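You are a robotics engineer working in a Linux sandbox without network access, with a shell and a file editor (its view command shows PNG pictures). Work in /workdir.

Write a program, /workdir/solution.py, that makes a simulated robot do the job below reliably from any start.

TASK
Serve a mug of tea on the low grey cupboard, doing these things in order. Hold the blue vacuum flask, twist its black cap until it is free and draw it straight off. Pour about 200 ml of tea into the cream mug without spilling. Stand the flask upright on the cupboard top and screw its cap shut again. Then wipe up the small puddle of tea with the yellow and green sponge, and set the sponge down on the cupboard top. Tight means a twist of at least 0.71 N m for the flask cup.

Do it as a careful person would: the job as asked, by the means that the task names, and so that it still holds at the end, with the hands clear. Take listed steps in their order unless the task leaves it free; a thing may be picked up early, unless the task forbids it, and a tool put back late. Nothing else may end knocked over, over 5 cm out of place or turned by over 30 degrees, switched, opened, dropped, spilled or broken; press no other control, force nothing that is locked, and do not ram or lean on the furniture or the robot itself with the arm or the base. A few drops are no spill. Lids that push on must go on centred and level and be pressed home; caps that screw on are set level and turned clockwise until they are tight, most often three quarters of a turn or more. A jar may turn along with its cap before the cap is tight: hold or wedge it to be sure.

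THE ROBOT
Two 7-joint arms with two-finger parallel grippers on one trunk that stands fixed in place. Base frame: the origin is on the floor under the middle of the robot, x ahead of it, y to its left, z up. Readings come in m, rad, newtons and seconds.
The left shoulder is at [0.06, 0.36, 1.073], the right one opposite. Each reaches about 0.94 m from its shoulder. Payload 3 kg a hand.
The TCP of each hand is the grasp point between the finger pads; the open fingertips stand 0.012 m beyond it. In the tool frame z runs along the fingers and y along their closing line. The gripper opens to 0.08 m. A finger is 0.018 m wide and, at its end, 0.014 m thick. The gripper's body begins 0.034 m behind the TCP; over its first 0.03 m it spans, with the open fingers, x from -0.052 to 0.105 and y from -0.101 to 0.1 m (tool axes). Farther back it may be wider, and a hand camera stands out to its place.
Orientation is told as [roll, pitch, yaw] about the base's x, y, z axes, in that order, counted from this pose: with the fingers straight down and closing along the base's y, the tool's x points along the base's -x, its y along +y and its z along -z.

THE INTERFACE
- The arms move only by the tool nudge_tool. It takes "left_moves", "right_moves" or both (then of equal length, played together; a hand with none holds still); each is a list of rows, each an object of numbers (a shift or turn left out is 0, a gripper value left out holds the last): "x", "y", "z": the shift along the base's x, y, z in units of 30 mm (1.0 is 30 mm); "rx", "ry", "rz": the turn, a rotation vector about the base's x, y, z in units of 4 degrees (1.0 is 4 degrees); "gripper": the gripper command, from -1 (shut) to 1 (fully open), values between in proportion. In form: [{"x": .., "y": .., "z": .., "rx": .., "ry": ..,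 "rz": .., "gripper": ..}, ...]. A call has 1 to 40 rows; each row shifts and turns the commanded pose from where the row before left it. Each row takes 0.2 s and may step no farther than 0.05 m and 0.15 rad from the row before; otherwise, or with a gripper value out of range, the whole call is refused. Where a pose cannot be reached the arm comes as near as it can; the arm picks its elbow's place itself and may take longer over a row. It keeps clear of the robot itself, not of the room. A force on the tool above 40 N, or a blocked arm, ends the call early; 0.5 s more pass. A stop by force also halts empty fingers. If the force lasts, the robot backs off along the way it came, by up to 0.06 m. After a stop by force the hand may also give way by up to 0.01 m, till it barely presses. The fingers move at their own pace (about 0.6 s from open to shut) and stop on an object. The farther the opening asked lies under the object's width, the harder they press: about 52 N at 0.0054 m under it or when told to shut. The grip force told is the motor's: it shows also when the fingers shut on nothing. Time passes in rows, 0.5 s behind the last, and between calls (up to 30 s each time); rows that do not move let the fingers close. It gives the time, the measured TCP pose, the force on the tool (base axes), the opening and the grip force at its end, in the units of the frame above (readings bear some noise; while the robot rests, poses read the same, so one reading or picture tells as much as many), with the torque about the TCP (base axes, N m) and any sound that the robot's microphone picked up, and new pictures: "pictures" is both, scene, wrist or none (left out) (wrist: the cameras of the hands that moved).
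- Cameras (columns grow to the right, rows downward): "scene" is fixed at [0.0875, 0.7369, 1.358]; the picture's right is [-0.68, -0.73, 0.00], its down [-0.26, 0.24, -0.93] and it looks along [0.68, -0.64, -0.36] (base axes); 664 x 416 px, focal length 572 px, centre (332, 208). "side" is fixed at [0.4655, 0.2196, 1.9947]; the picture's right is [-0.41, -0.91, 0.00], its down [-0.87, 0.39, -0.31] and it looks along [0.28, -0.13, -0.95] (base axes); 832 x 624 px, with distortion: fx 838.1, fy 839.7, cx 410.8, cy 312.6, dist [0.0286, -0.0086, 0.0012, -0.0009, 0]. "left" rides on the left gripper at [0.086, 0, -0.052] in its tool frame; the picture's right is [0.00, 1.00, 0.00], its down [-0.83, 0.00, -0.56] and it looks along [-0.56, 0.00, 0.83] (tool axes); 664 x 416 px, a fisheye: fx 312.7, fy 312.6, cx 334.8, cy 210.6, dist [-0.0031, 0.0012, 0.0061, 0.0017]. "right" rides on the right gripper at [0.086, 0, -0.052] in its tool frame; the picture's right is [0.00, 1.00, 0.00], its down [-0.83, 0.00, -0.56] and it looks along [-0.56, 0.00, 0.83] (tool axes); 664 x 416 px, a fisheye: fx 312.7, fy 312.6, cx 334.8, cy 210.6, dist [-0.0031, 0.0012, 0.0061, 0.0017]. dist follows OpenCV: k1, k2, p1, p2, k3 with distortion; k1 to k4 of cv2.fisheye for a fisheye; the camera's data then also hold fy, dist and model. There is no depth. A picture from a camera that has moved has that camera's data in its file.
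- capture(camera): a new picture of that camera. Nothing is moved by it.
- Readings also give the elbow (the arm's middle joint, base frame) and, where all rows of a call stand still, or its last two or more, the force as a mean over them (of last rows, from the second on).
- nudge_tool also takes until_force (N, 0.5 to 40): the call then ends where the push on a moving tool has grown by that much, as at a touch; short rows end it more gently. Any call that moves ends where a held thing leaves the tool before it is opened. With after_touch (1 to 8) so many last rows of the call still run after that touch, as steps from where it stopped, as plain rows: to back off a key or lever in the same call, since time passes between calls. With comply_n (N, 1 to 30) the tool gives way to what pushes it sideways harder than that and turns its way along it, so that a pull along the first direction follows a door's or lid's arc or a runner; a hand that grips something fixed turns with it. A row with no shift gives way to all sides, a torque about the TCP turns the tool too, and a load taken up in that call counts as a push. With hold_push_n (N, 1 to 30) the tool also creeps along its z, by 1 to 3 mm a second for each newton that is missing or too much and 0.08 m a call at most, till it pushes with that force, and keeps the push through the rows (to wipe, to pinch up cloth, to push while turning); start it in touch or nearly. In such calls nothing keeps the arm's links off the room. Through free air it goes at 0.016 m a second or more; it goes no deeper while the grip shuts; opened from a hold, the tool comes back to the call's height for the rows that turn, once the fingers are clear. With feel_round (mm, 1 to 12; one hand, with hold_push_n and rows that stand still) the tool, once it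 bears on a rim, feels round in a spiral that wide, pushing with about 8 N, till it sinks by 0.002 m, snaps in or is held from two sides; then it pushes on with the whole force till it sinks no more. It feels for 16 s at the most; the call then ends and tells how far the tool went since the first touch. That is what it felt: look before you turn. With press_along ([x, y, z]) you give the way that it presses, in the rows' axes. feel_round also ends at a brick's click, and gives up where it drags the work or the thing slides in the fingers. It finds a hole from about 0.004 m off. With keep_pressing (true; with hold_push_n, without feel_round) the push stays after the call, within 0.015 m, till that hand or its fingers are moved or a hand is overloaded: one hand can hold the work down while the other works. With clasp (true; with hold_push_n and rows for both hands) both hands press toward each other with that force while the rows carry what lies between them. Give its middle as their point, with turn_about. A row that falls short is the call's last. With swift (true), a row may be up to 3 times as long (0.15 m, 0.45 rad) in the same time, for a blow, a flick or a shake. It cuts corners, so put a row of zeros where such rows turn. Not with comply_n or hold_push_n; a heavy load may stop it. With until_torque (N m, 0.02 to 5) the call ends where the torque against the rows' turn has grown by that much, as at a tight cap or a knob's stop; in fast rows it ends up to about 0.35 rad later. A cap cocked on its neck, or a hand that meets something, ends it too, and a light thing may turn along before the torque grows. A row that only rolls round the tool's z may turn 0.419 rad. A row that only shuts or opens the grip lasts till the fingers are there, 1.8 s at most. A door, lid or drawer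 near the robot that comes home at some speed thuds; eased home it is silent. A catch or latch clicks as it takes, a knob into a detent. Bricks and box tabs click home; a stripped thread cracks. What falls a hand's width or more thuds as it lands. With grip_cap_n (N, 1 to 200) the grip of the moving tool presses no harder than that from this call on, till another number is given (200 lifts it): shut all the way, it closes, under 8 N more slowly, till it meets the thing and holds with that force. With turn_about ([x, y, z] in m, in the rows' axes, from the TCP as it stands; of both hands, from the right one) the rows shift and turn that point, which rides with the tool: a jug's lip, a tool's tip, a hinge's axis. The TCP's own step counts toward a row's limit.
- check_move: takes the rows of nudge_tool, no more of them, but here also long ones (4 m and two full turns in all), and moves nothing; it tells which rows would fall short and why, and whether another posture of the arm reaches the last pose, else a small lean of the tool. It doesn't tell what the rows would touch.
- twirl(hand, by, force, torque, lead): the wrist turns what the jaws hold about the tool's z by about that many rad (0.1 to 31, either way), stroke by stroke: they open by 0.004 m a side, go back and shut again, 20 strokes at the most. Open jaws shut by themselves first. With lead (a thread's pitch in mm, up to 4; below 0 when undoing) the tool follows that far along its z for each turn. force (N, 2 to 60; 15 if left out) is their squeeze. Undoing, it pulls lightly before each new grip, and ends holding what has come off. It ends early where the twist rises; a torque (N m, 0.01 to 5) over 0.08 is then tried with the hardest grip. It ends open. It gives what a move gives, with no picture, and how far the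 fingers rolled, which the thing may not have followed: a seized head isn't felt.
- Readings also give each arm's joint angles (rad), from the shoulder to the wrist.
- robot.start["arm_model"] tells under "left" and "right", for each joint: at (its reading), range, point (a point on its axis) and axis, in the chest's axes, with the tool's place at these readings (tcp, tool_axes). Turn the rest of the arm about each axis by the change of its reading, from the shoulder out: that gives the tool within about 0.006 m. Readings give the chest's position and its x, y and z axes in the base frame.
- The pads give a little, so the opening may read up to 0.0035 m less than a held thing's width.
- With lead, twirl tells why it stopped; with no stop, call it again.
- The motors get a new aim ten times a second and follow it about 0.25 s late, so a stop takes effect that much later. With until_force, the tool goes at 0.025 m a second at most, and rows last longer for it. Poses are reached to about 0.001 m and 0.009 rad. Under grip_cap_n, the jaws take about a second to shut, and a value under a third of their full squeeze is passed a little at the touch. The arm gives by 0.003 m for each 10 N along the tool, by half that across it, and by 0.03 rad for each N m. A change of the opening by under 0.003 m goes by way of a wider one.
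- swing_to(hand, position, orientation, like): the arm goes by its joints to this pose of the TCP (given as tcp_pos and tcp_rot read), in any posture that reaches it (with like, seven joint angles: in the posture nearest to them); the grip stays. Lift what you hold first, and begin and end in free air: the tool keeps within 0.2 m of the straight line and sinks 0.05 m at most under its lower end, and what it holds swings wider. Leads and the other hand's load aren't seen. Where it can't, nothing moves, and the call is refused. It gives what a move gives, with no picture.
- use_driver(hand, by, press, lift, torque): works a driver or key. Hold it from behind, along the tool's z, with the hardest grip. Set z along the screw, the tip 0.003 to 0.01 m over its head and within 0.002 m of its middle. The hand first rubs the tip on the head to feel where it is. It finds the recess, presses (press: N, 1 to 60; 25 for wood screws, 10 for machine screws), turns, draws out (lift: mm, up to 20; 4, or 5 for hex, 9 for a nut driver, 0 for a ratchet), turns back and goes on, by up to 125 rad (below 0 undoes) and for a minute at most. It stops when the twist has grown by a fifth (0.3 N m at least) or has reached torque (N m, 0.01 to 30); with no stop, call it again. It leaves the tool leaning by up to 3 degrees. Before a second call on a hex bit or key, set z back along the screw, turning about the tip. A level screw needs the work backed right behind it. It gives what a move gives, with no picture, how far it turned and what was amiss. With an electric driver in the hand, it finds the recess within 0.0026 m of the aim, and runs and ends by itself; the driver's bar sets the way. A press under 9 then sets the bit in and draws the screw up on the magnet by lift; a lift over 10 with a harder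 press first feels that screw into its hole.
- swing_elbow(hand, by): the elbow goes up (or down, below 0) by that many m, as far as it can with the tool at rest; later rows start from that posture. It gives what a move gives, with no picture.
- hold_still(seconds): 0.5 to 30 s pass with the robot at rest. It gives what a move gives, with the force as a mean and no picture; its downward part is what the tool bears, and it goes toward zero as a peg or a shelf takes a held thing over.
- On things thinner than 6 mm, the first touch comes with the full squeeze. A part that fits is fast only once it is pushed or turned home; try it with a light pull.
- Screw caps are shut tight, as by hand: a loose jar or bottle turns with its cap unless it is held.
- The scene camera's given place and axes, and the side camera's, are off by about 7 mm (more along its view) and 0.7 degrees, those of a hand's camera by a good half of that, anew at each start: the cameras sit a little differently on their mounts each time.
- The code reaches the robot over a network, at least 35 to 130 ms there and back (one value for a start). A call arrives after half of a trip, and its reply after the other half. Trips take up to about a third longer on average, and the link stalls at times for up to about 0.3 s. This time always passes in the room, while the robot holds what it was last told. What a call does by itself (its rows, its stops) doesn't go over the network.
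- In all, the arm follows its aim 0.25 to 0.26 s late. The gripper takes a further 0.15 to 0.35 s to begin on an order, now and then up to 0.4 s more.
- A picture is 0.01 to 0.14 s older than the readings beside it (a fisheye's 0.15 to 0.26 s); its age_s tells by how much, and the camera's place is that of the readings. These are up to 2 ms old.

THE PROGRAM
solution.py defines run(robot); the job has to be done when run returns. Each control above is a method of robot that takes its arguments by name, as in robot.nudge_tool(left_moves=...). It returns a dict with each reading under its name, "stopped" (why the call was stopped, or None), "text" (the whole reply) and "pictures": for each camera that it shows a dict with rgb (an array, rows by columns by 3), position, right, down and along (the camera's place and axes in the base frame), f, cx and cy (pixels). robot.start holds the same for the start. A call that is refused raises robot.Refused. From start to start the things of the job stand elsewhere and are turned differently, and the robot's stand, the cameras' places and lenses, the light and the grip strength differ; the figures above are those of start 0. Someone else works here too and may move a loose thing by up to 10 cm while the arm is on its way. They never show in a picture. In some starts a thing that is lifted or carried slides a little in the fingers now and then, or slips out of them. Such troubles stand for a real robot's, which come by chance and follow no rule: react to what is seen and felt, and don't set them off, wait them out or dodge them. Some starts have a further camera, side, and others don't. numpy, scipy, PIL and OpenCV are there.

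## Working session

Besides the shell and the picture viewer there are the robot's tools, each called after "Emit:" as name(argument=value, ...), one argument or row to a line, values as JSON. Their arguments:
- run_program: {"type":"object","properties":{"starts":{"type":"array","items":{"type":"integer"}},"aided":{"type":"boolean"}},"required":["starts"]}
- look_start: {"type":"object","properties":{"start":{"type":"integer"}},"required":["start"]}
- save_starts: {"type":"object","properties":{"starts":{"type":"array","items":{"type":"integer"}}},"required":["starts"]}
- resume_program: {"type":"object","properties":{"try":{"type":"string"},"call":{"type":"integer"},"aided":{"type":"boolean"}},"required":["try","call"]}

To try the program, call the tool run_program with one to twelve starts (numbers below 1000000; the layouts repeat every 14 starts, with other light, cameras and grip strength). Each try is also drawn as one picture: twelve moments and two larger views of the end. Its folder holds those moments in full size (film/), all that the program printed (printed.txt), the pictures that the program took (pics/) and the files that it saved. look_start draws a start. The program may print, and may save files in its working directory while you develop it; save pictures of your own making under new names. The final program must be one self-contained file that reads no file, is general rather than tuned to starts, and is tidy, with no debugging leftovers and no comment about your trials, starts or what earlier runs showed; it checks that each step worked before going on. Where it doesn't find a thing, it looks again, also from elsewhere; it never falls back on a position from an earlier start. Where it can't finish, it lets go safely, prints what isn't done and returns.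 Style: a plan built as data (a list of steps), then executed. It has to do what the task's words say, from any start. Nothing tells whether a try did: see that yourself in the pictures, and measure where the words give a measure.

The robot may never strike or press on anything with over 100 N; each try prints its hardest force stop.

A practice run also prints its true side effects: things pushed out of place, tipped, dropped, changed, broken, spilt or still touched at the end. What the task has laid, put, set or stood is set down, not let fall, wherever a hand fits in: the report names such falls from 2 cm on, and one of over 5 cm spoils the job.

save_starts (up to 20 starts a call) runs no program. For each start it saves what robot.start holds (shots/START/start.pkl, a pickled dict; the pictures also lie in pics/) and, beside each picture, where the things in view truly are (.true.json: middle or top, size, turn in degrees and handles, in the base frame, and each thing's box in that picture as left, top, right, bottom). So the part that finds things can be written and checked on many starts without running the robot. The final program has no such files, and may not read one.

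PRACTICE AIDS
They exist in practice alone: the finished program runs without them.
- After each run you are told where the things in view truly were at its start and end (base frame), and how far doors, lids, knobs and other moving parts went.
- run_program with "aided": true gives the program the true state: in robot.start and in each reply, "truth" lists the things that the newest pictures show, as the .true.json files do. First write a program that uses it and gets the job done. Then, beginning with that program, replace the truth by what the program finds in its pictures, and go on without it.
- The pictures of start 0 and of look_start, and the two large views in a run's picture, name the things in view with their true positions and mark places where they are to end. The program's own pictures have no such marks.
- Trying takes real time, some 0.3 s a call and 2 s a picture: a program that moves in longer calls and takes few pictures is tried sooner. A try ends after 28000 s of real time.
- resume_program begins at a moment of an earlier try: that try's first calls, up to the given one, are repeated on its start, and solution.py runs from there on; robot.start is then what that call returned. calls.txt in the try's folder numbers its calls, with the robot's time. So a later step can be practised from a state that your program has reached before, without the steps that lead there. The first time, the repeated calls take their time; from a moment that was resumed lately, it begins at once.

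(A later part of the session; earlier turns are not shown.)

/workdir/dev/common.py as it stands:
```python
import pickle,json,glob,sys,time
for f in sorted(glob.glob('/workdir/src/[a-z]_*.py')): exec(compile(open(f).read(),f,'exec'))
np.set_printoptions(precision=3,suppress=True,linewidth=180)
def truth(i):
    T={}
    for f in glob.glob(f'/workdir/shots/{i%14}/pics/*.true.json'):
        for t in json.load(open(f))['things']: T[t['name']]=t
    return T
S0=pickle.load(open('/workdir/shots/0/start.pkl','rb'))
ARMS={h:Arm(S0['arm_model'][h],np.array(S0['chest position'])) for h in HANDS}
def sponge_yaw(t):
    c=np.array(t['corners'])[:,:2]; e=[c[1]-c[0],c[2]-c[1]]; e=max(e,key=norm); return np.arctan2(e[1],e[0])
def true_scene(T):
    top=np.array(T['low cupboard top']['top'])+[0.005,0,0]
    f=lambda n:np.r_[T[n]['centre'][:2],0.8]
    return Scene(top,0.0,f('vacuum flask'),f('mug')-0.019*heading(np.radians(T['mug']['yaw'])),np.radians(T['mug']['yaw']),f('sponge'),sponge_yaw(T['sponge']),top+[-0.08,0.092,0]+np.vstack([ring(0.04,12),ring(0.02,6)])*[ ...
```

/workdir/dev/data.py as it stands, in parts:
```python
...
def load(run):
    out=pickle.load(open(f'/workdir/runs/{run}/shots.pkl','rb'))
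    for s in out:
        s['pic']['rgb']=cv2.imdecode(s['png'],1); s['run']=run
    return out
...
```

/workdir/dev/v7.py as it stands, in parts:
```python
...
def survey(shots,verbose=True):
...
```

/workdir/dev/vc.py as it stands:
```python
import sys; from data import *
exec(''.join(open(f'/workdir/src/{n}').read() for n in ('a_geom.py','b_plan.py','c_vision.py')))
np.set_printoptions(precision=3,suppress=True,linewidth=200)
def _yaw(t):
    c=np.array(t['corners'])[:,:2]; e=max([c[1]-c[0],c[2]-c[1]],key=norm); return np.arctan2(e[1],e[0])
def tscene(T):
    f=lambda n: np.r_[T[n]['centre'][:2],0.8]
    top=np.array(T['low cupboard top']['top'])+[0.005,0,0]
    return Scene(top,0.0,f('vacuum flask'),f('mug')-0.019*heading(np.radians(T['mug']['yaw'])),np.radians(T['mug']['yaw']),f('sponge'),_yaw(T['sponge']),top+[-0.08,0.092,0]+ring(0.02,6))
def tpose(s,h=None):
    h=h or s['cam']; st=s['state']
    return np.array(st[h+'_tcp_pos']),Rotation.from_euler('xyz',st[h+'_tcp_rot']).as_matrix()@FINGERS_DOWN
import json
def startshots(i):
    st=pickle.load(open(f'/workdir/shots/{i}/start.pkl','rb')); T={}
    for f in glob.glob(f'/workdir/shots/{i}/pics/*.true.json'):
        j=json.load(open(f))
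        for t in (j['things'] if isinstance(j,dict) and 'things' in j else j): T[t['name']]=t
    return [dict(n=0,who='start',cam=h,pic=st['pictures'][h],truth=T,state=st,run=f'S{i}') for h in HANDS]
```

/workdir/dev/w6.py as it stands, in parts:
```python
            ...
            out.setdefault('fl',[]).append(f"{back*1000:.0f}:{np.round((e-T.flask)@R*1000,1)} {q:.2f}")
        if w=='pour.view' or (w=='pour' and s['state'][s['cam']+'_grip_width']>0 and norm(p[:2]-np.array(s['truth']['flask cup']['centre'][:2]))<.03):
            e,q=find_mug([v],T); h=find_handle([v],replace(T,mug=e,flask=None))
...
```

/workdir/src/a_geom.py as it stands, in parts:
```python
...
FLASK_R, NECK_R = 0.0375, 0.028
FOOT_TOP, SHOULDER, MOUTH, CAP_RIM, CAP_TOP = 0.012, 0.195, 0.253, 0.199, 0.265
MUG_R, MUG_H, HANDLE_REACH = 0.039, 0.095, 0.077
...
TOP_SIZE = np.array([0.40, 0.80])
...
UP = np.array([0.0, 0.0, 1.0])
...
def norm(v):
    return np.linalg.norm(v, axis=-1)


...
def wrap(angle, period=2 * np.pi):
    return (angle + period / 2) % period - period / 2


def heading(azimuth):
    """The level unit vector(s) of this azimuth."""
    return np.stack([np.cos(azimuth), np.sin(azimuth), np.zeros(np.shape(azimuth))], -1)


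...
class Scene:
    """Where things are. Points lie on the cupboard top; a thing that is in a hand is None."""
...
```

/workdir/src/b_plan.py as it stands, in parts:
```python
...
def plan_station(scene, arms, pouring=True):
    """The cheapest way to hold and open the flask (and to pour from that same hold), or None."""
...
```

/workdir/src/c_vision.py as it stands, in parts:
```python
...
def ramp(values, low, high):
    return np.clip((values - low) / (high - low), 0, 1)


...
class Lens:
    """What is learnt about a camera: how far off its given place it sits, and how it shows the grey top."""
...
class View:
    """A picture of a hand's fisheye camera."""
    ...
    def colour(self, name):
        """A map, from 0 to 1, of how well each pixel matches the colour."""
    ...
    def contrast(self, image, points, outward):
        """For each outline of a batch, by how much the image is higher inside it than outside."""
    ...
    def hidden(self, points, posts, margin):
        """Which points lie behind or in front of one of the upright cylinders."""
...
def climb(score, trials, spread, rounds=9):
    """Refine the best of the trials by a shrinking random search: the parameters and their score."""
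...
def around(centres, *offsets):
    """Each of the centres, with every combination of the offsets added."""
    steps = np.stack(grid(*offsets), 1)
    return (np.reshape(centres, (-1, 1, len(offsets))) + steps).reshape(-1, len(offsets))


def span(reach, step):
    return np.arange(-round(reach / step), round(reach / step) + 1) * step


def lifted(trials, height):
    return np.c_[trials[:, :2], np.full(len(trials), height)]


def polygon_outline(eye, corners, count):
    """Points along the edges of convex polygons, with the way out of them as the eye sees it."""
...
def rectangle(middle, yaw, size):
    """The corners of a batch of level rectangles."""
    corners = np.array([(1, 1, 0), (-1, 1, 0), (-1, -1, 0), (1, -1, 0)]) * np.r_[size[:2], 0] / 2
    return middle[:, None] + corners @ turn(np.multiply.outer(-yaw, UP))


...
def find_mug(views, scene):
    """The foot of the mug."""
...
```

View /workdir/z.png

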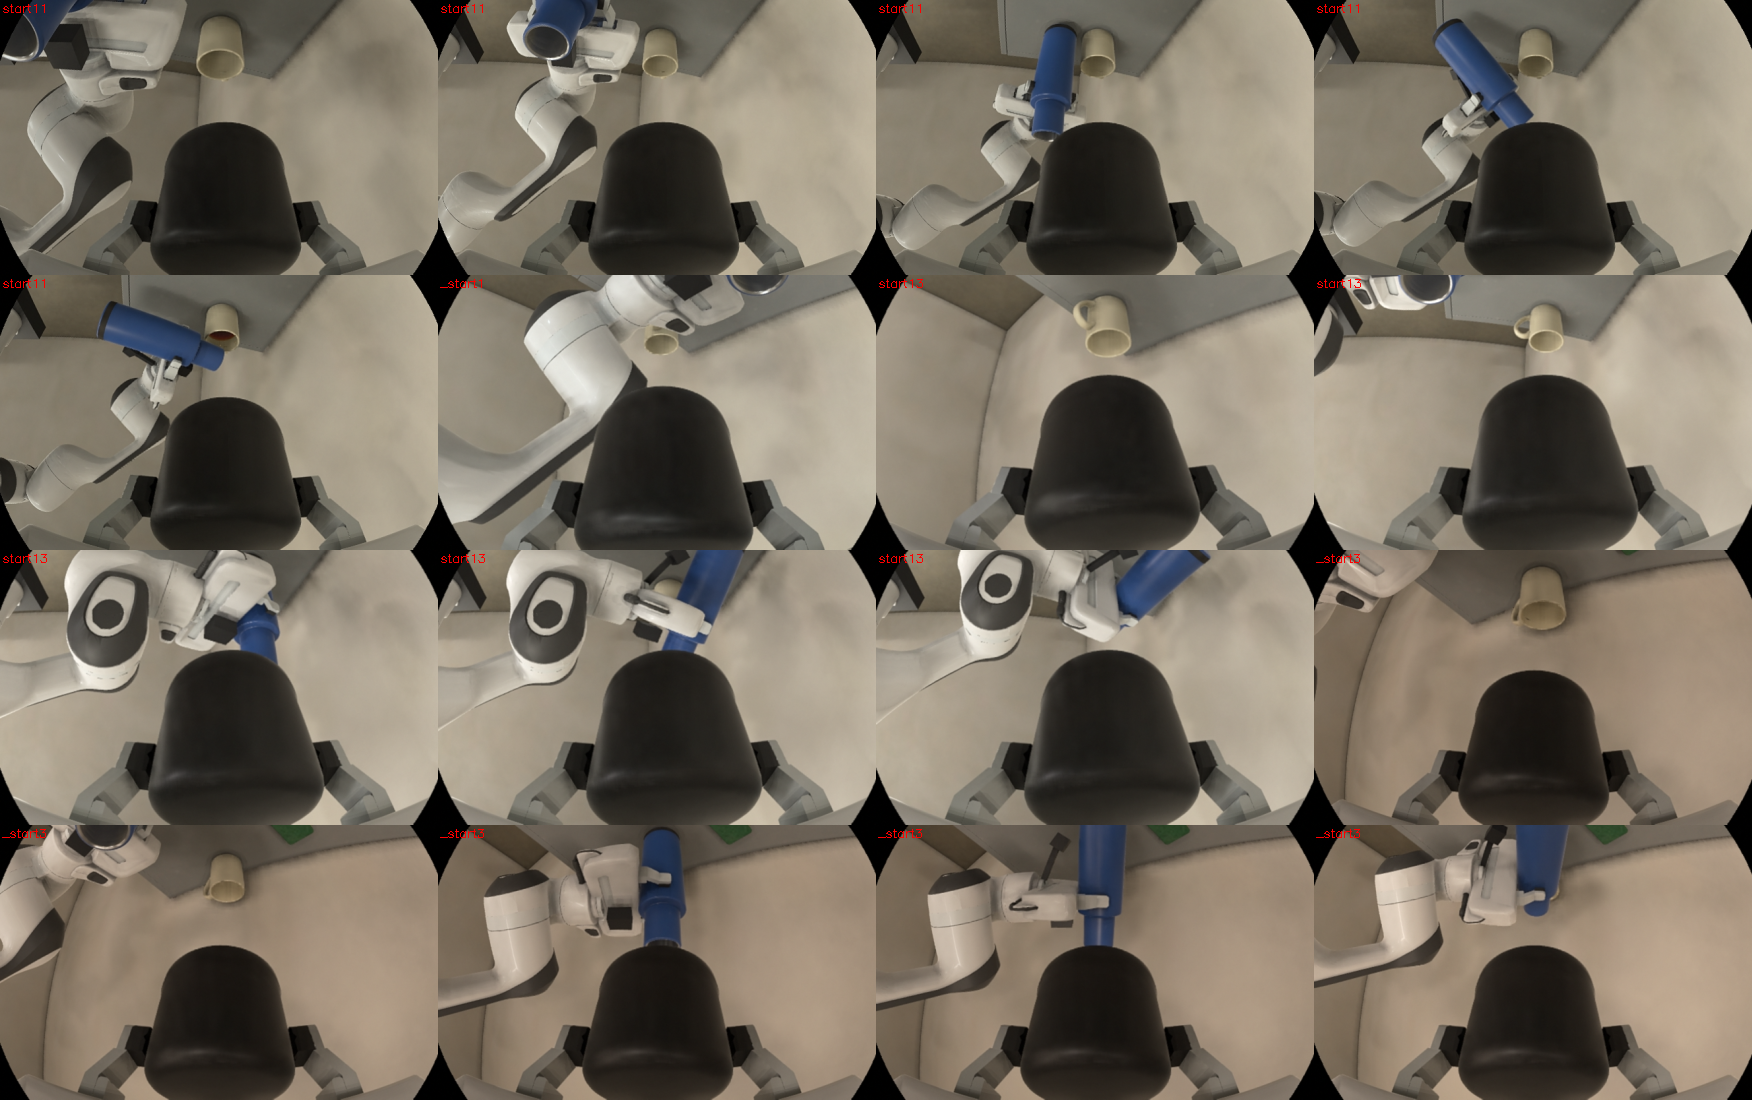

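```bash
cd /workdir/dev; cat > p4.py <<'E'
exec(open('common.py').read())
old=Scene.posts
def allround(self):
    posts=[(self.mug,MUG_R,MUG_H),(self.mug,HANDLE_REACH,MUG_H-.008)]
    if self.flask is not None: posts.append((self.flask,FLASK_R,CAP_TOP))
    if self.sponge is not None: posts.append((self.sponge,.054,.045))
    return posts
Scene.posts=allround if sys.argv[1]=='1' else old
for i in range(14):
    sc=true_scene(truth(i)); t0=time.time(); st=plan_station(sc,ARMS)
    d=lambda a,b:f'{norm(a-b):.3f}'
    print(i,'F',sc.flask[:2],'M',sc.mug[:2],'FM',d(sc.flask,sc.mug),'MS',d(sc.mug,sc.sponge),'MP',d(sc.mug,sc.puddle.mean(0)),st and (st.holder,st.spot[:2],d(st.spot,sc.flask),int(np.degrees(st.azimuth)),round(float(st.cost),2)),f'{time.time()-t0:.0f}s',flush=True)
E
(python3 p4.py 0 > /tmp/p40.txt &  python3 p4.py 1 > /tmp/p41.txt; wait); cat /tmp/p40.txt; echo; cut -d'(' -f2 /tmp/p41.txt
```

```text
0 F [ 0.82  -0.085] M [ 0.694 -0.054] FM 0.129 MS 0.427 MP 0.210 ('left', array([ 0.7 , -0.25]), '0.204', -75, 4.67) 3s
1 F [ 0.726 -0.107] M [ 0.819 -0.358] FM 0.268 MS 0.572 MP 0.461 ('right', array([ 0.65, -0.1 ]), '0.076', 90, 4.21) 3s
2 F [ 0.717 -0.272] M [ 0.916 -0.173] FM 0.222 MS 0.539 MP 0.330 ('right', array([ 0.65, -0.1 ]), '0.185', 90, 3.37) 2s
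3 F [ 0.722 -0.004] M [ 0.952 -0.082] FM 0.243 MS 0.193 MP 0.359 ('right', array([ 0.65, -0.05]), '0.085', 90, 4.51) 2s
4 F [ 0.765 -0.106] M [ 0.944 -0.143] FM 0.182 MS 0.602 MP 0.378 ('right', array([0.7, 0. ]), '0.124', 90, 3.28) 2s
5 F [ 0.821 -0.056] M [ 0.719 -0.205] FM 0.180 MS 0.409 MP 0.297 ('right', array([0.675, 0.325]), '0.408', 75, 7.51) 4s
6 F [ 0.632 -0.128] M [ 0.802 -0.075] FM 0.178 MS 0.414 MP 0.279 ('left', array([ 0.632, -0.128]), '0.000', -90, 1.93) 4s
7 F [ 0.636 -0.076] M [ 0.787 -0.209] FM 0.202 MS 0.611 MP 0.358 ('right', array([ 0.636, -0.076]), '0.000', 90, 1.87) 4s
8 F [ 0.83  -0.071] M [ 0.637 -0.158] FM 0.212 MS 0.433 MP 0.360 ('right', array([0.7, 0. ]), '0.148', 90, 7.1) 4s
9 F [0.915 0.038] M [ 0.692 -0.126] FM 0.277 MS 0.381 MP 0.320 ('left', array([0.7, 0. ]), '0.218', -105, 5.58) 2s
10 F [ 0.656 -0.005] M [ 0.829 -0.217] FM 0.274 MS 0.430 MP 0.375 ('right', array([ 0.656, -0.005]), '0.000', 90, 3.3) 3s
11 F [ 0.73  -0.115] M [ 0.828 -0.236] FM 0.156 MS 0.568 MP 0.393 ('left', array([ 0.73 , -0.115]), '0.000', -75, 2.5) 3s
12 F [0.656 0.067] M [ 0.797 -0.007] FM 0.159 MS 0.411 MP 0.213 ('right', array([0.65, 0.  ]), '0.067', 90, 2.81) 3s
13 F [ 0.82  -0.175] M [ 0.835 -0.287] FM 0.113 MS 0.345 MP 0.444 ('right', array([ 0.65, -0.05]), '0.211', 90, 5.01) 2s

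'right', array
'right', array
'right', array
'right', array
'right', array
'left', array
'left', array
'right', array
'left', array
'left', array
'right', array
'left', array
'left', array
13 F [ 0.82  -0.175] M [ 0.835 -0.287] FM 0.113 MS 0.345 MP 0.444 None 2s
```

```bash
cut -c1-200 /tmp/p41.txt | sed 's/F \[.*MP [0-9.]*//'
```

```text
0  ('right', array([0.7  , 0.275]), '0.379', 75, 28.3) 2s
1  ('right', array([ 0.65, -0.1 ]), '0.076', 90, 5.54) 3s
2  ('right', array([ 0.65, -0.1 ]), '0.185', 90, 5.46) 2s
3  ('right', array([ 0.65, -0.05]), '0.085', 90, 6.79) 2s
4  ('right', array([0.7, 0. ]), '0.124', 90, 5.36) 2s
5  ('left', array([ 0.65 , -0.075]), '0.172', -119, 9.35) 5s
6  ('left', array([ 0.632, -0.128]), '0.000', -90, 3.96) 4s
7  ('right', array([ 0.636, -0.076]), '0.000', 90, 3.92) 3s
8  ('left', array([0.7, 0. ]), '0.148', -105, 8.97) 3s
9  ('left', array([0.65 , 0.025]), '0.265', -105, 7.21) 2s
10  ('right', array([ 0.656, -0.005]), '0.000', 90, 5.4) 3s
11  ('left', array([ 0.73 , -0.115]), '0.000', -75, 4.82) 3s
12  ('left', array([ 0.65, -0.1 ]), '0.167', -90, 5.07) 3s
13  None 2s
```

```bash
cd /workdir/dev; cat > w8.py <<'E'
from v7 import *
import os
if not os.path.exists('/tmp/surv.pkl'):
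    D=[]
    for S in [load(r)[:2] for r in RUNS]+[startshots(i) for i in range(20)]:
        sc,L=survey(S,False); D.append((sc.__dict__,{h:l.__dict__ for h,l in L.items()}))
    pickle.dump(D,open('/tmp/surv.pkl','wb'))
D=pickle.load(open('/tmp/surv.pkl','rb'))
def handle(views,scene,wc,wr,thr):
    azimuths, arc = np.radians(np.arange(0, 360, 4.0)), np.linspace(-0.9, 1.1, 9)
    reach, height = MUG_R + 0.033 * np.cos(arc), 0.052 + 0.028 * np.sin(arc)
    loops = scene.mug + heading(azimuths + [[-0.22], [0], [0.22]])[:, :, None] * reach[:, None] + np.outer(height, UP)
    blockers = [(scene.mug, MUG_R, MUG_H)] + [(scene.flask, FLASK_R, CAP_TOP)] * (scene.flask is not None)
    seen = 0
    for view in views:
        before, on, after = view.at(view.colour("cream"), loops)
        blocked = view.hidden(loops, blockers, 0.003)
        seen += ((wc*(on-thr)+wr*(np.clip(on-np.maximum(before,after),0,1))) * ~blocked[1]).sum(1)
    return azimuths[np.argmax(ndimage.gaussian_filter1d(seen, 1, mode="wrap"))]
sets=[]
for (sc,L),S in zip(D,[load(r) for r in RUNS]+[startshots(i) for i in range(20)]):
    sc=Scene(**sc); L={h:Lens(**l) for h,l in L.items()}; T=tscene(S[0]['truth'])
    sets.append(([View(s['pic'],L[s['cam']]) for s in S[:2]],sc,T.handle))
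    for s in S:
        if s['who']=='pour.view':
            v=View(s['pic'],L[s['cam']]); t=tscene(s['truth']); sets.append(([v],replace(t,mug=find_mug([v],t)[0]),T.handle))
for a in [(1,0,.45),(1,0,.6),(1,0,.7),(1,1,.6),(1,2,.6)]:
    print(a,*[f'{np.degrees(wrap(handle(V,sc,*a)-h)):.0f}'+('c' if len(V)==1 else '') for V,sc,h in sets])
E
python3 w8.py
```

```text
(1, 0, 0.45) 1 -31c -51c -2 153 -159c 4 4c 0c 4 0c 0c -1 7 -1c -1c 1 -2 2c -2c -2 77 92 4 -11 -1 3 0 -3 -2 1 1 -1 0 -2 5 0 8 -3 -1
(1, 0, 0.6) 5 -31c -47c -2 173 -163c 4 0c 0c 4 0c 0c -1 7 -1c -1c 1 -2 -2c -2c -2 5 80 4 -11 -1 3 0 -3 -2 1 1 -1 0 -2 5 0 8 -59 -1
(1, 0, 0.7) 5 -31c -43c -2 173 -19c 116 0c 0c 4 4c 4c -5 7 -1c -1c 1 -2 -2c -2c -2 157 72 4 -11 -1 -89 -164 -3 -2 1 1 -1 -156 -2 1 4 8 -63 -1
(1, 1, 0.6) 5 -31c -47c -2 173 -163c 0 4c 0c 4 0c 0c -1 7 -1c -1c 1 -2 -2c -2c -2 5 80 4 -15 -1 3 0 -3 -2 1 1 -1 0 -2 5 0 8 -59 -1
(1, 2, 0.6) 5 -31c -47c -2 173 -163c 0 4c 0c 4 0c 0c -1 7 -1c -1c 1 -2 -2c -2c -2 5 80 4 -15 -1 3 0 -3 -2 1 1 -1 0 -2 5 0 8 -55 -1
```

```bash
cd /workdir; cat dev/x2.py dev/x3.py; cut -c1-250 runs/011_start0/printed.txt | head -60; grep -n "twirl\|shut_cap" runs/009_start{3,6,13}/printed.txt | cut -c1-260
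```

```text
def run(robot):
    b=mkbody(robot); h='right'
    b.call('hold_still',seconds=0.5); log(b,h,'start'); print(b.joints('right'),b.joints('left'))
    print([t for t in b.now['truth'] if 'flask' in t['name']])
    b.grip(h,35); log(b,h,'grip')
    for k in range(4):
        b.call('nudge_tool',right_moves=[dict(rz=np.degrees(0.03)/4)]); log(b,h,f'ccw'); print('   left',b.now['left_force'],b.now['left_torque'])
    for k in range(8):
        b.call('nudge_tool',right_moves=[dict(rz=-np.degrees(0.03)/4)]); log(b,h,f'cw'); print('   left',b.now['left_force'],b.now['left_torque'])
    for k in range(4):
        b.call('nudge_tool',right_moves=[dict(rz=np.degrees(0.03)/4)]); log(b,h,f'ccw')
    for k in range(6):
        b.call('nudge_tool',right_moves=[dict(z=0.001/0.03)]); log(b,h,'pull'); print('   left',b.now['left_force'],b.now['left_torque'])
    for k in range(6):
        b.call('nudge_tool',right_moves=[dict(rz=np.degrees(0.06)/4)]); log(b,h,f'ccw')
def lg(b,h,tag=''):
    r=b.now; p,R=b.pose(h); f=tr(b,'vacuum flask'); c=tr(b,'flask cup')
    ax=unit(np.array(c['centre'])-f['centre'])
    ex=[l for l in r['text'].split('\n') if not l.startswith(('left_','right_','chest','time','truth')) and 'joints allow' not in l]
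    print(tag,f"{r['time']:.1f}",p,f"w{b.opening(h)*1000:.1f} g{r[h+'_grip_force']}",'F',r[h+'_force'],'Ttool',np.round(np.array(r[h+'_torque'])@R,2),'off',np.round((np.array(f['centre'])-p)@R*1000).astype(int),'ax',np.round(ax@R,2),f.get('yaw'),f.get('tilt'),*[e[:150] for e in ex])
def run(robot):
    b=mkbody(robot); h='left'
    b.call('hold_still',seconds=0.5); lg(b,h,'start')
    for k in range(6):
        b.shift(h,0.008*UP); lg(b,h,'up')
    for k in range(10):
        b.shift(h,np.array([-0.012,0,0])); lg(b,h,'side')
    for k in range(5):
        b.call('hold_still',seconds=2); lg(b,h,'still')
    for k in range(8):
        b.shift(h,np.array([0,0.03*(-1)**k,0])); lg(b,h,'side')
    for k in range(5):
        b.call('hold_still',seconds=10); lg(b,h,'still')
    for k in range(8):
        b.shift(h,np.array([0,0.03*(-1)**k,0])); lg(b,h,'side')
start 111.4 [ 0.749  -0.175   1.0485] z [-0.0151  0.0084 -0.9999] j7 -0.60 w80.3 F [0.0, -0.6, 0.4] T [0.0, -0.01, -0.03] cap [ 0.75  -0.178  1.036] 147.0 0 fl [ 0.75  -0.178  0.926] 126.0 0
[ 0.178  0.56   0.112  1.328 -0.049  1.269 -0.6  ] [ 1.367  1.604 -1.393  0.988 -0.288  0.661  1.85 ]
[{'name': 'vacuum flask', 'centre': [0.75, -0.178, 0.926], 'size': [0.076, 0.076, 0.253], 'yaw': 126.0, 'tilt': 0, 'foot_top_z': [0.8, 1.053]}, {'name': 'flask cup', 'centre': [0.75, -0.178, 1.036], 'size': [0.074, 0.072, 0.066], 'yaw': 147.0, 'tilt'
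grip 114.0 [ 0.7499 -0.1761  1.0488] z [-0.0099  0.0068 -0.9999] j7 -0.60 w73.1 F [5.2, -1.7, 0.1] T [0.01, 0.01, 0.09] cap [ 0.749 -0.177  1.036] 147.0 0 fl [ 0.75  -0.177  0.927] 126.0 0
ccw 114.8 [ 0.7501 -0.1757  1.0488] z [-0.0107  0.0058 -0.9999] j7 -0.62 w73.1 F [2.6, -1.4, 0.0] T [0.01, 0.04, -0.26] cap [ 0.749 -0.176  1.036] 148.0 0 fl [ 0.75  -0.177  0.927] 127.0 0
   left [-2.4, 1.1, -0.3] [-0.18, -0.08, 0.31]
ccw 115.5 [ 0.7497 -0.1752  1.0488] z [-0.0123  0.0069 -0.9999] j7 -0.63 w73.1 F [2.7, -1.1, -0.7] T [0.06, -0.11, -0.84] cap [ 0.749 -0.176  1.036] 149.0 0 fl [ 0.75  -0.176  0.927] 127.0 0
   left [-2.4, -0.1, 0.6] [-0.21, -0.1, 0.83]
ccw 116.3 [ 0.7493 -0.1748  1.0488] z [-0.0125  0.0067 -0.9999] j7 -0.64 w73.1 F [1.6, 0.0, -0.2] T [0.04, -0.02, -1.2] cap [ 0.749 -0.176  1.036] 150.0 0 fl [ 0.749 -0.175  0.927] 128.0 0
   left [0.4, -1.0, -0.3] [-0.23, -0.14, 1.2]
ccw 117.1 [ 0.749  -0.1742  1.0486] z [-0.0159  0.0052 -0.9999] j7 -0.66 w73.1 F [-0.4, 1.9, 0.6] T [-0.08, 0.14, -1.74] cap [ 0.749 -0.175  1.036] 151.0 0 fl [ 0.749 -0.175  0.927] 129.0 0
   left [1.2, -2.9, 0.2] [-0.08, -0.11, 1.77]
cw 117.8 [ 0.7493 -0.1746  1.0486] z [-0.0159  0.0054 -0.9999] j7 -0.65 w73.1 F [0.2, 0.7, 0.0] T [0.0, 0.01, -1.33] cap [ 0.749 -0.175  1.036] 150.0 0 fl [ 0.749 -0.175  0.927] 128.0 0
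   left [0.3, -0.2, -0.1] [-0.1, -0.02, 1.33]
cw 118.6 [ 0.7491 -0.1755  1.0487] z [-0.013   0.0061 -0.9999] j7 -0.63 w73.1 F [2.5, -1.2, -0.6] T [-0.15, 0.05, -0.79] cap [ 0.749 -0.176  1.036] 149.0 0 fl [ 0.749 -0.176  0.927] 128.0 0
   left [-2.8, 2.3, 1.2] [-0.08, 0.08, 0.74]
cw 119.4 [ 0.7496 -0.1761  1.0487] z [-0.0141  0.0047 -0.9999] j7 -0.62 w73.1 F [2.2, -1.3, 1.3] T [-0.09, 0.04, -0.2] cap [ 0.749 -0.177  1.036] 148.0 0 fl [ 0.75  -0.177  0.927] 127.0 0
   left [-3.6, 4.3, 0.6] [-0.02, 0.06, 0.15]
cw 120.1 [ 0.7497 -0.1763  1.0487] z [-0.0125  0.0037 -0.9999] j7 -0.60 w73.1 F [3.9, -3.6, -0.5] T [-0.12, 0.13, 0.03] cap [ 0.749 -0.177  1.036] 147.0 0 fl [ 0.75  -0.177  0.927] 126.0 0
   left [-3.7, 3.9, 1.0] [-0.12, -0.17, -0.01]
cw 120.9 [ 0.7499 -0.1761  1.0487] z [-0.0124  0.004  -0.9999] j7 -0.57 w73.1 F [2.0, -4.1, -0.4] T [0.05, 0.02, 0.05] cap [ 0.749 -0.177  1.036] 145.0 0 fl [ 0.75  -0.177  0.927] 126.0 0
   left [-2.5, 4.3, 0.9] [-0.19, -0.19, -0.1]
cw 121.7 [ 0.7498 -0.1761  1.0487] z [-0.0115  0.0052 -0.9999] j7 -0.54 w73.1 F [3.7, -3.5, 0.2] T [-0.11, 0.17, 0.09] cap [ 0.749 -0.177  1.036] 143.0 0 fl [ 0.75  -0.177  0.927] 126.0 0
   left [-5.2, 3.7, 0.7] [-0.17, -0.15, -0.04]
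cw 122.4 [ 0.75   -0.1759  1.0487] z [-0.0107  0.0033 -0.9999] j7 -0.52 w73.1 F [3.8, -4.3, 0.0] T [0.03, 0.0, 0.03] cap [ 0.749 -0.177  1.036] 142.0 0 fl [ 0.75  -0.177  0.927] 126.0 0
   left [-3.3, 4.0, 0.8] [-0.22, -0.06, -0.05]
cw 123.2 [ 0.7501 -0.1757  1.0486] z [-0.012   0.0023 -0.9999] j7 -0.49 w73.1 F [4.3, -4.8, 1.0] T [0.02, 0.03, 0.06] cap [ 0.75  -0.177  1.036] 140.0 0 fl [ 0.75  -0.177  0.927] 126.0 0
   left [-4.5, 5.0, -0.1] [-0.21, -0.09, -0.06]
ccw 124.0 [ 0.7508 -0.1763  1.0486] z [-0.0135  0.0062 -0.9999] j7 -0.51 w73.1 F [2.5, -2.8, -0.3] T [-0.15, -0.15, -0.07] cap [ 0.75  -0.177  1.036] 142.0 0 fl [ 0.75  -0.177  0.927] 126.0 0
ccw 124.7 [ 0.7504 -0.1761  1.0487] z [-0.0122  0.0045 -0.9999] j7 -0.54 w73.1 F [2.9, -3.1, -0.1] T [-0.07, 0.06, -0.05] cap [ 0.75  -0.177  1.036] 143.0 0 fl [ 0.75  -0.177  0.927] 126.0 0
ccw 125.5 [ 0.7506 -0.1762  1.0487] z [-0.0123  0.0041 -0.9999] j7 -0.56 w73.1 F [3.9, -2.3, -1.0] T [0.05, -0.01, -0.05] cap [ 0.75  -0.177  1.036] 145.0 0 fl [ 0.75  -0.177  0.927] 126.0 0
ccw 126.3 [ 0.7505 -0.1761  1.0487] z [-0.0124  0.0038 -0.9999] j7 -0.59 w73.1 F [3.0, -3.3, -0.4] T [0.03, 0.0, -0.06] cap [ 0.75  -0.177  1.036] 147.0 0 fl [ 0.75  -0.177  0.927] 126.0 0
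pull 127.0 [ 0.7499 -0.1764  1.0489] z [-0.0118  0.0046 -0.9999] j7 -0.59 w73.1 F [3.0, -2.1, -1.6] T [0.02, -0.03, -0.06] cap [ 0.749 -0.177  1.036] 147.0 0 fl [ 0.75  -0.177  0.927] 126.0 0
   left [-4.7, 3.6, 0.8] [-0.13, -0.14, 0.07]
pull 127.8 [ 0.7496 -0.1765  1.0489] z [-0.0103  0.0033 -0.9999] j7 -0.59 w73.1 F [3.3, -2.6, -4.5] T [0.05, -0.12, -0.05] cap [ 0.749 -0.177  1.036] 147.0 0 fl [ 0.75  -0.177  0.927] 126.0 0
   left [-3.9, 4.0, 1.0] [-0.14, -0.15, 0.04]
pull 128.6 [ 0.7499 -0.1756  1.0515] z [-0.0108  0.0011 -0.9999] j7 -0.59 w73.1 F [1.1, -2.1, -0.7] T [-0.07, -0.1, 0.03] cap [ 0.749 -0.176  1.039] 147.0 1 fl [ 0.75  -0.177  0.927] 126.0 0
   left [-1.0, 1.4, 0.2] [-0.16, 0.04, 0.01]
pull 129.3 [ 0.7497 -0.1757  1.0519] z [-0.0101  0.0019 -0.9999] j7 -0.59 w73.1 F [2.4, -1.3, -1.0] T [-0.04, -0.09, 0.03] cap [ 0.749 -0.177  1.039] 147.0 0 fl [ 0.75  -0.177  0.927] 126.0 0
   left [-1.5, 1.1, 0.7] [-0.14, 0.01, 0.01]
pull 130.1 [ 0.7498 -0.1752  1.0538] z [-0.0101  0.0019 -0.9999] j7 -0.59 w73.1 F [0.9, -2.5, -1.0] T [-0.11, -0.07, 0.02] cap [ 0.749 -0.176  1.041] 147.0 1 fl [ 0.75  -0.177  0.927] 126.0 0
   left [-1.0, 1.3, 0.7] [-0.19, 0.09, -0.02]
pull 130.9 [ 0.7496 -0.1753  1.0541] z [-0.0101  0.0019 -0.9999] j7 -0.59 w73.1 F [2.4, -2.1, -1.5] T [-0.03, -0.09, 0.04] cap [ 0.749 -0.176  1.042] 147.0 0 fl [ 0.75  -0.177  0.927] 126.0 0
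   left [-2.6, 1.8, 1.1] [-0.17, 0.04, 0.03]
ccw 131.6 [ 0.7491 -0.1756  1.0548] z [-0.0073  0.0052 -1.    ] j7 -0.66 w73.1 F [2.9, -2.1, -0.7] T [-0.11, -0.14, 0.04] cap [ 0.749 -0.176  1.042] 150.0 1 fl [ 0.75  -0.177  0.927] 126.0 0
ccw 132.4 [ 0.749  -0.1758  1.0553] z [-0.0101  0.0064 -0.9999] j7 -0.71 w73.1 F [2.6, -2.4, -1.3] T [-0.13, -0.11, -0.02] cap [ 0.749 -0.176  1.043] 154.0 1 fl [ 0.75  -0.177  0.927] 126.0 0
ccw 133.2 [ 0.7489 -0.1759  1.0552] z [-0.0079  0.0043 -1.    ] j7 -0.77 w73.1 F [2.3, -2.3, -1.2] T [-0.13, -0.14, 0.0] cap [ 0.749 -0.177  1.042] 157.0 1 fl [ 0.75  -0.177  0.927] 126.0 0
ccw 133.9 [ 0.7494 -0.1756  1.0553] z [-0.0082  0.0061 -0.9999] j7 -0.83 w73.1 F [2.7, -2.9, -0.7] T [-0.12, -0.11, -0.04] cap [ 0.749 -0.177  1.043] 160.0 1 fl [ 0.75  -0.177  0.927] 126.0 0
ccw 134.7 [ 0.7494 -0.1753  1.0546] z [-0.0083  0.0034 -1.    ] j7 -0.89 w73.1 F [2.2, -3.1, -0.8] T [-0.17, -0.09, 0.01] cap [ 0.749 -0.176  1.042] 164.0 1 fl [ 0.75  -0.177  0.927] 126.0 0
ccw 135.5 [ 0.7497 -0.1757  1.0544] z [-0.0111  0.0016 -0.9999] j7 -0.94 w73.1 F [1.1, -1.9, -1.6] T [-0.05, -0.09, 0.01] cap [ 0.749 -0.177  1.042] 167.0 1 fl [ 0.75  -0.177  0.927] 126.0 0
runs/009_start3/printed.txt:38:46 89s twirl l [ 0.65  -0.05   1.053] w73.1 F[ 0.1 -0.2 -1.1] Tz-0.03 flask c@[-1  0 11] t0 fingers rolled: -7.505 strokes: 3 stopped: it has come off its thread and is still held
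runs/009_start3/printed.txt:99:== shut_cap
runs/009_start3/printed.txt:103:121 319s twirl l [ 0.651 -0.05   1.044] w79.7 F[0.09 0.24 0.21] Tz0.03 fingers rolled: 8.936 strokes: 5 stopped: the twist at the wrist rose to the torque asked for
runs/009_start6/printed.txt:23:28 76s twirl r [ 0.631 -0.128  1.053] w72.5 F[-0.1 -0.1 -0.5] Tz-0.01 flask c@[ 0  0 10] t1 fingers rolled: -9.425 strokes: 4 stopped: it has come off its thread and is still held
runs/009_start6/printed.txt:83:== shut_cap
runs/009_start6/printed.txt:87:102 290s twirl r [ 0.626 -0.126  1.042] w80.0 F[ 0.29 -0.37 -0.36] Tz0.01 fingers rolled: 5.847 strokes: 5 stopped: the twist at the wrist rose to the torque asked for
runs/009_start13/printed.txt:41:49 96s twirl l [ 0.651 -0.05   1.053] w73.1 F[ 0.1 -0.2 -0.5] Tz0.01 flask c@[ 0  0 11] t1 fingers rolled: -7.505 strokes: 3 stopped: it has come off its thread and is still held
runs/009_start13/printed.txt:104:== shut_cap
runs/009_start13/printed.txt:108:126 338s twirl l [ 0.649 -0.053  1.044] w80.1 F[ 0.08 -0.25  0.04] Tz-0.02 fingers rolled: 5.794 strokes: 4 stopped: the twist at the wrist rose to the torque asked for
```

```bash
cd /workdir/dev; cat > p5.py <<'E'
exec(open('common.py').read())
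rng=np.random.default_rng(int(sys.argv[1]))
for i in map(int,sys.argv[2:]):
    out=[]
    for k in range(8):
        sc=true_scene(truth(i)); n=lambda s:np.r_[rng.normal(size=2)*s,0]; z=rng.normal()*.004*UP+[-.003,0,0]
        sc=replace(sc,top=sc.top+z+n(.004)+[-.008,0,0],top_yaw=rng.normal()*.008,flask=sc.flask+z+n(.002),mug=sc.mug+z+n(.003),handle=sc.handle+rng.normal()*.06,sponge=sc.sponge+z+n(.003),puddle=sc.puddle+z+n(.003))
        st=plan_station(sc,ARMS)
        out.append(f'{st.holder[0]}({st.spot[0]:.2f},{st.spot[1]:.2f}){st.cost:.1f}' if st else 'NONE')
    print(i,*out,flush=True)
E
(python3 p5.py 0 0 1 2 3 4 5 6 > /tmp/a.txt & python3 p5.py 1 7 8 9 10 11 12 13 > /tmp/b.txt; wait); cat /tmp/a.txt /tmp/b.txt
```

```text
0 l(0.71,-0.25)4.3 l(0.71,-0.25)4.5 l(0.71,-0.25)4.3 l(0.71,-0.25)4.4 l(0.72,-0.26)4.6 l(0.70,-0.20)5.3 l(0.70,-0.25)4.4 l(0.71,-0.25)4.5
1 r(0.63,-0.08)3.9 r(0.64,-0.10)4.0 r(0.64,-0.08)3.8 r(0.64,-0.10)4.0 r(0.64,-0.08)4.0 r(0.64,-0.10)4.1 r(0.64,-0.08)3.8 r(0.63,-0.08)4.1
2 r(0.65,-0.08)3.3 r(0.64,-0.07)3.2 r(0.63,-0.08)3.2 r(0.64,-0.08)3.2 r(0.64,-0.08)3.2 r(0.64,-0.10)3.3 r(0.64,-0.08)3.3 r(0.64,-0.10)3.3
3 r(0.66,0.00)4.5 r(0.72,-0.00)4.5 r(0.63,-0.00)4.3 r(0.72,-0.00)4.1 r(0.72,-0.00)4.7 r(0.72,-0.01)4.4 r(0.72,-0.00)4.6 r(0.66,-0.05)4.4
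4 r(0.69,0.00)3.2 r(0.70,0.02)3.2 r(0.70,0.00)3.2 r(0.69,0.00)3.1 r(0.69,0.02)3.1 r(0.69,0.00)3.1 r(0.68,-0.00)3.1 r(0.69,-0.00)3.2
5 r(0.64,-0.08)8.0 l(0.74,-0.10)7.8 l(0.71,-0.10)7.8 r(0.64,-0.08)8.1 r(0.64,-0.08)7.0 r(0.66,0.33)7.4 r(0.64,-0.08)7.8 r(0.64,-0.08)7.8
6 l(0.63,-0.13)1.8 l(0.63,-0.13)1.9 l(0.63,-0.13)1.9 l(0.63,-0.13)1.9 l(0.63,-0.13)1.8 l(0.63,-0.13)1.8 l(0.63,-0.13)1.9 l(0.63,-0.13)1.9
7 r(0.63,-0.08)2.0 r(0.63,-0.08)1.8 r(0.64,-0.08)2.1 r(0.63,-0.08)1.8 r(0.63,-0.08)2.0 r(0.63,-0.07)2.0 r(0.63,-0.08)1.8 r(0.63,-0.08)1.8
8 l(0.74,-0.08)7.1 l(0.76,-0.10)7.1 l(0.74,-0.08)6.8 r(0.69,-0.00)7.0 r(0.69,-0.01)7.5 l(0.69,0.00)7.3 l(0.75,-0.10)7.0 l(0.69,0.00)6.9
9 l(0.71,0.00)5.4 l(0.69,-0.00)5.5 l(0.72,-0.01)5.3 l(0.71,0.00)5.4 l(0.72,-0.01)5.4 l(0.64,-0.25)5.6 l(0.64,0.02)5.7 l(0.64,-0.25)5.6
10 r(0.64,-0.05)3.4 r(0.64,-0.03)3.5 r(0.64,-0.03)3.4 r(0.64,-0.05)3.5 r(0.64,-0.05)3.5 r(0.64,-0.05)3.5 r(0.64,-0.05)3.5 r(0.63,-0.05)3.4
11 l(0.73,-0.11)2.4 l(0.73,-0.12)2.4 l(0.73,-0.11)2.4 l(0.73,-0.11)2.4 l(0.73,-0.12)2.4 l(0.73,-0.11)2.5 l(0.73,-0.11)2.3 l(0.73,-0.11)2.4
12 r(0.64,0.02)2.8 r(0.64,0.02)2.8 r(0.64,-0.00)2.8 r(0.64,0.00)2.8 r(0.64,0.00)2.8 r(0.63,0.02)2.7 r(0.63,0.02)2.8 r(0.64,-0.01)2.8
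13 r(0.64,-0.05)5.1 r(0.64,-0.05)5.1 r(0.64,-0.05)4.7 r(0.63,-0.08)4.5 r(0.64,-0.05)5.2 r(0.64,-0.07)5.0 r(0.63,-0.08)5.0 r(0.63,-0.07)4.4
```

```bash
cd /workdir/dev; cat > w9.py <<'E'
from v7 import *
D=pickle.load(open('/tmp/surv.pkl','rb'))
def ftop(views,flask,wg,wl,lo,hi):
    maps=[(v,1-ramp((v.logs-v.lens.grey)@[1,0,-1],lo,hi),v.colour('light')) for v in views]
    def score(trials):
        corners=rectangle(lifted(trials,flask[2]),trials[:,2],TOP_SIZE); t=0
        for v,g,l in maps:
            P,O=polygon_outline(v.eye,corners,12)
            t+=v.contrast(g,P[:,(0,2)],O[:,(0,2)])+wg*v.contrast(g,P[:,3:],O[:,3:])-wl*v.contrast(l,P[:,3:],O[:,3:])
        return t/len(maps)/2
    trials=around([*flask[:2],0],span(.2,.016),span(.4,.016),span(.3,.075))
    return climb(score,trials,[.01,.01,.04])
for a in [(1,0,.015,.09),(1,0,.03,.12),(.3,8,.015,.09),(0,8,.015,.09)]:
    out=[]
    for (sc,L),S in list(zip(D,[load(r) for r in RUNS]+[startshots(i) for i in range(20)]))[:19]:
        sc=Scene(**sc); L={h:Lens(**l) for h,l in L.items()}; T=tscene(S[0]['truth'])
        e,q=ftop([View(s['pic'],L[s['cam']]) for s in S[:2]],sc.flask,*a); out.append([*(e[:2]-T.top[:2])*1000,np.degrees(e[2]),q])
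    out=np.array(out); print(a,out.mean(0),out.std(0),out.min(0),out.max(0))
E
python3 w9.py
```

```text
(1, 0, 0.015, 0.09) [-11.96   -0.601  -0.161   0.463] [4.092 3.08  0.398 0.054] [-19.164  -4.952  -0.977   0.358] [-2.789  7.887  0.625  0.561]
(1, 0, 0.03, 0.12) [-10.745  -1.407  -0.159   0.343] [3.685 3.2   0.415 0.053] [-16.795  -5.693  -0.985   0.219] [-0.972  6.859  0.607  0.428]
(0.3, 8, 0.015, 0.09) [-3.305 -1.515  0.067  0.53 ] [6.368 2.972 0.787 0.053] [-10.252  -9.32   -0.966   0.44 ] [14.501  5.561  2.445  0.619]
(0, 8, 0.015, 0.09) [-1.306 -1.494  0.113  0.489] [6.165 2.975 0.774 0.048] [-9.079 -9.319 -0.95   0.413] [16.002  5.697  1.888  0.57 ]
```

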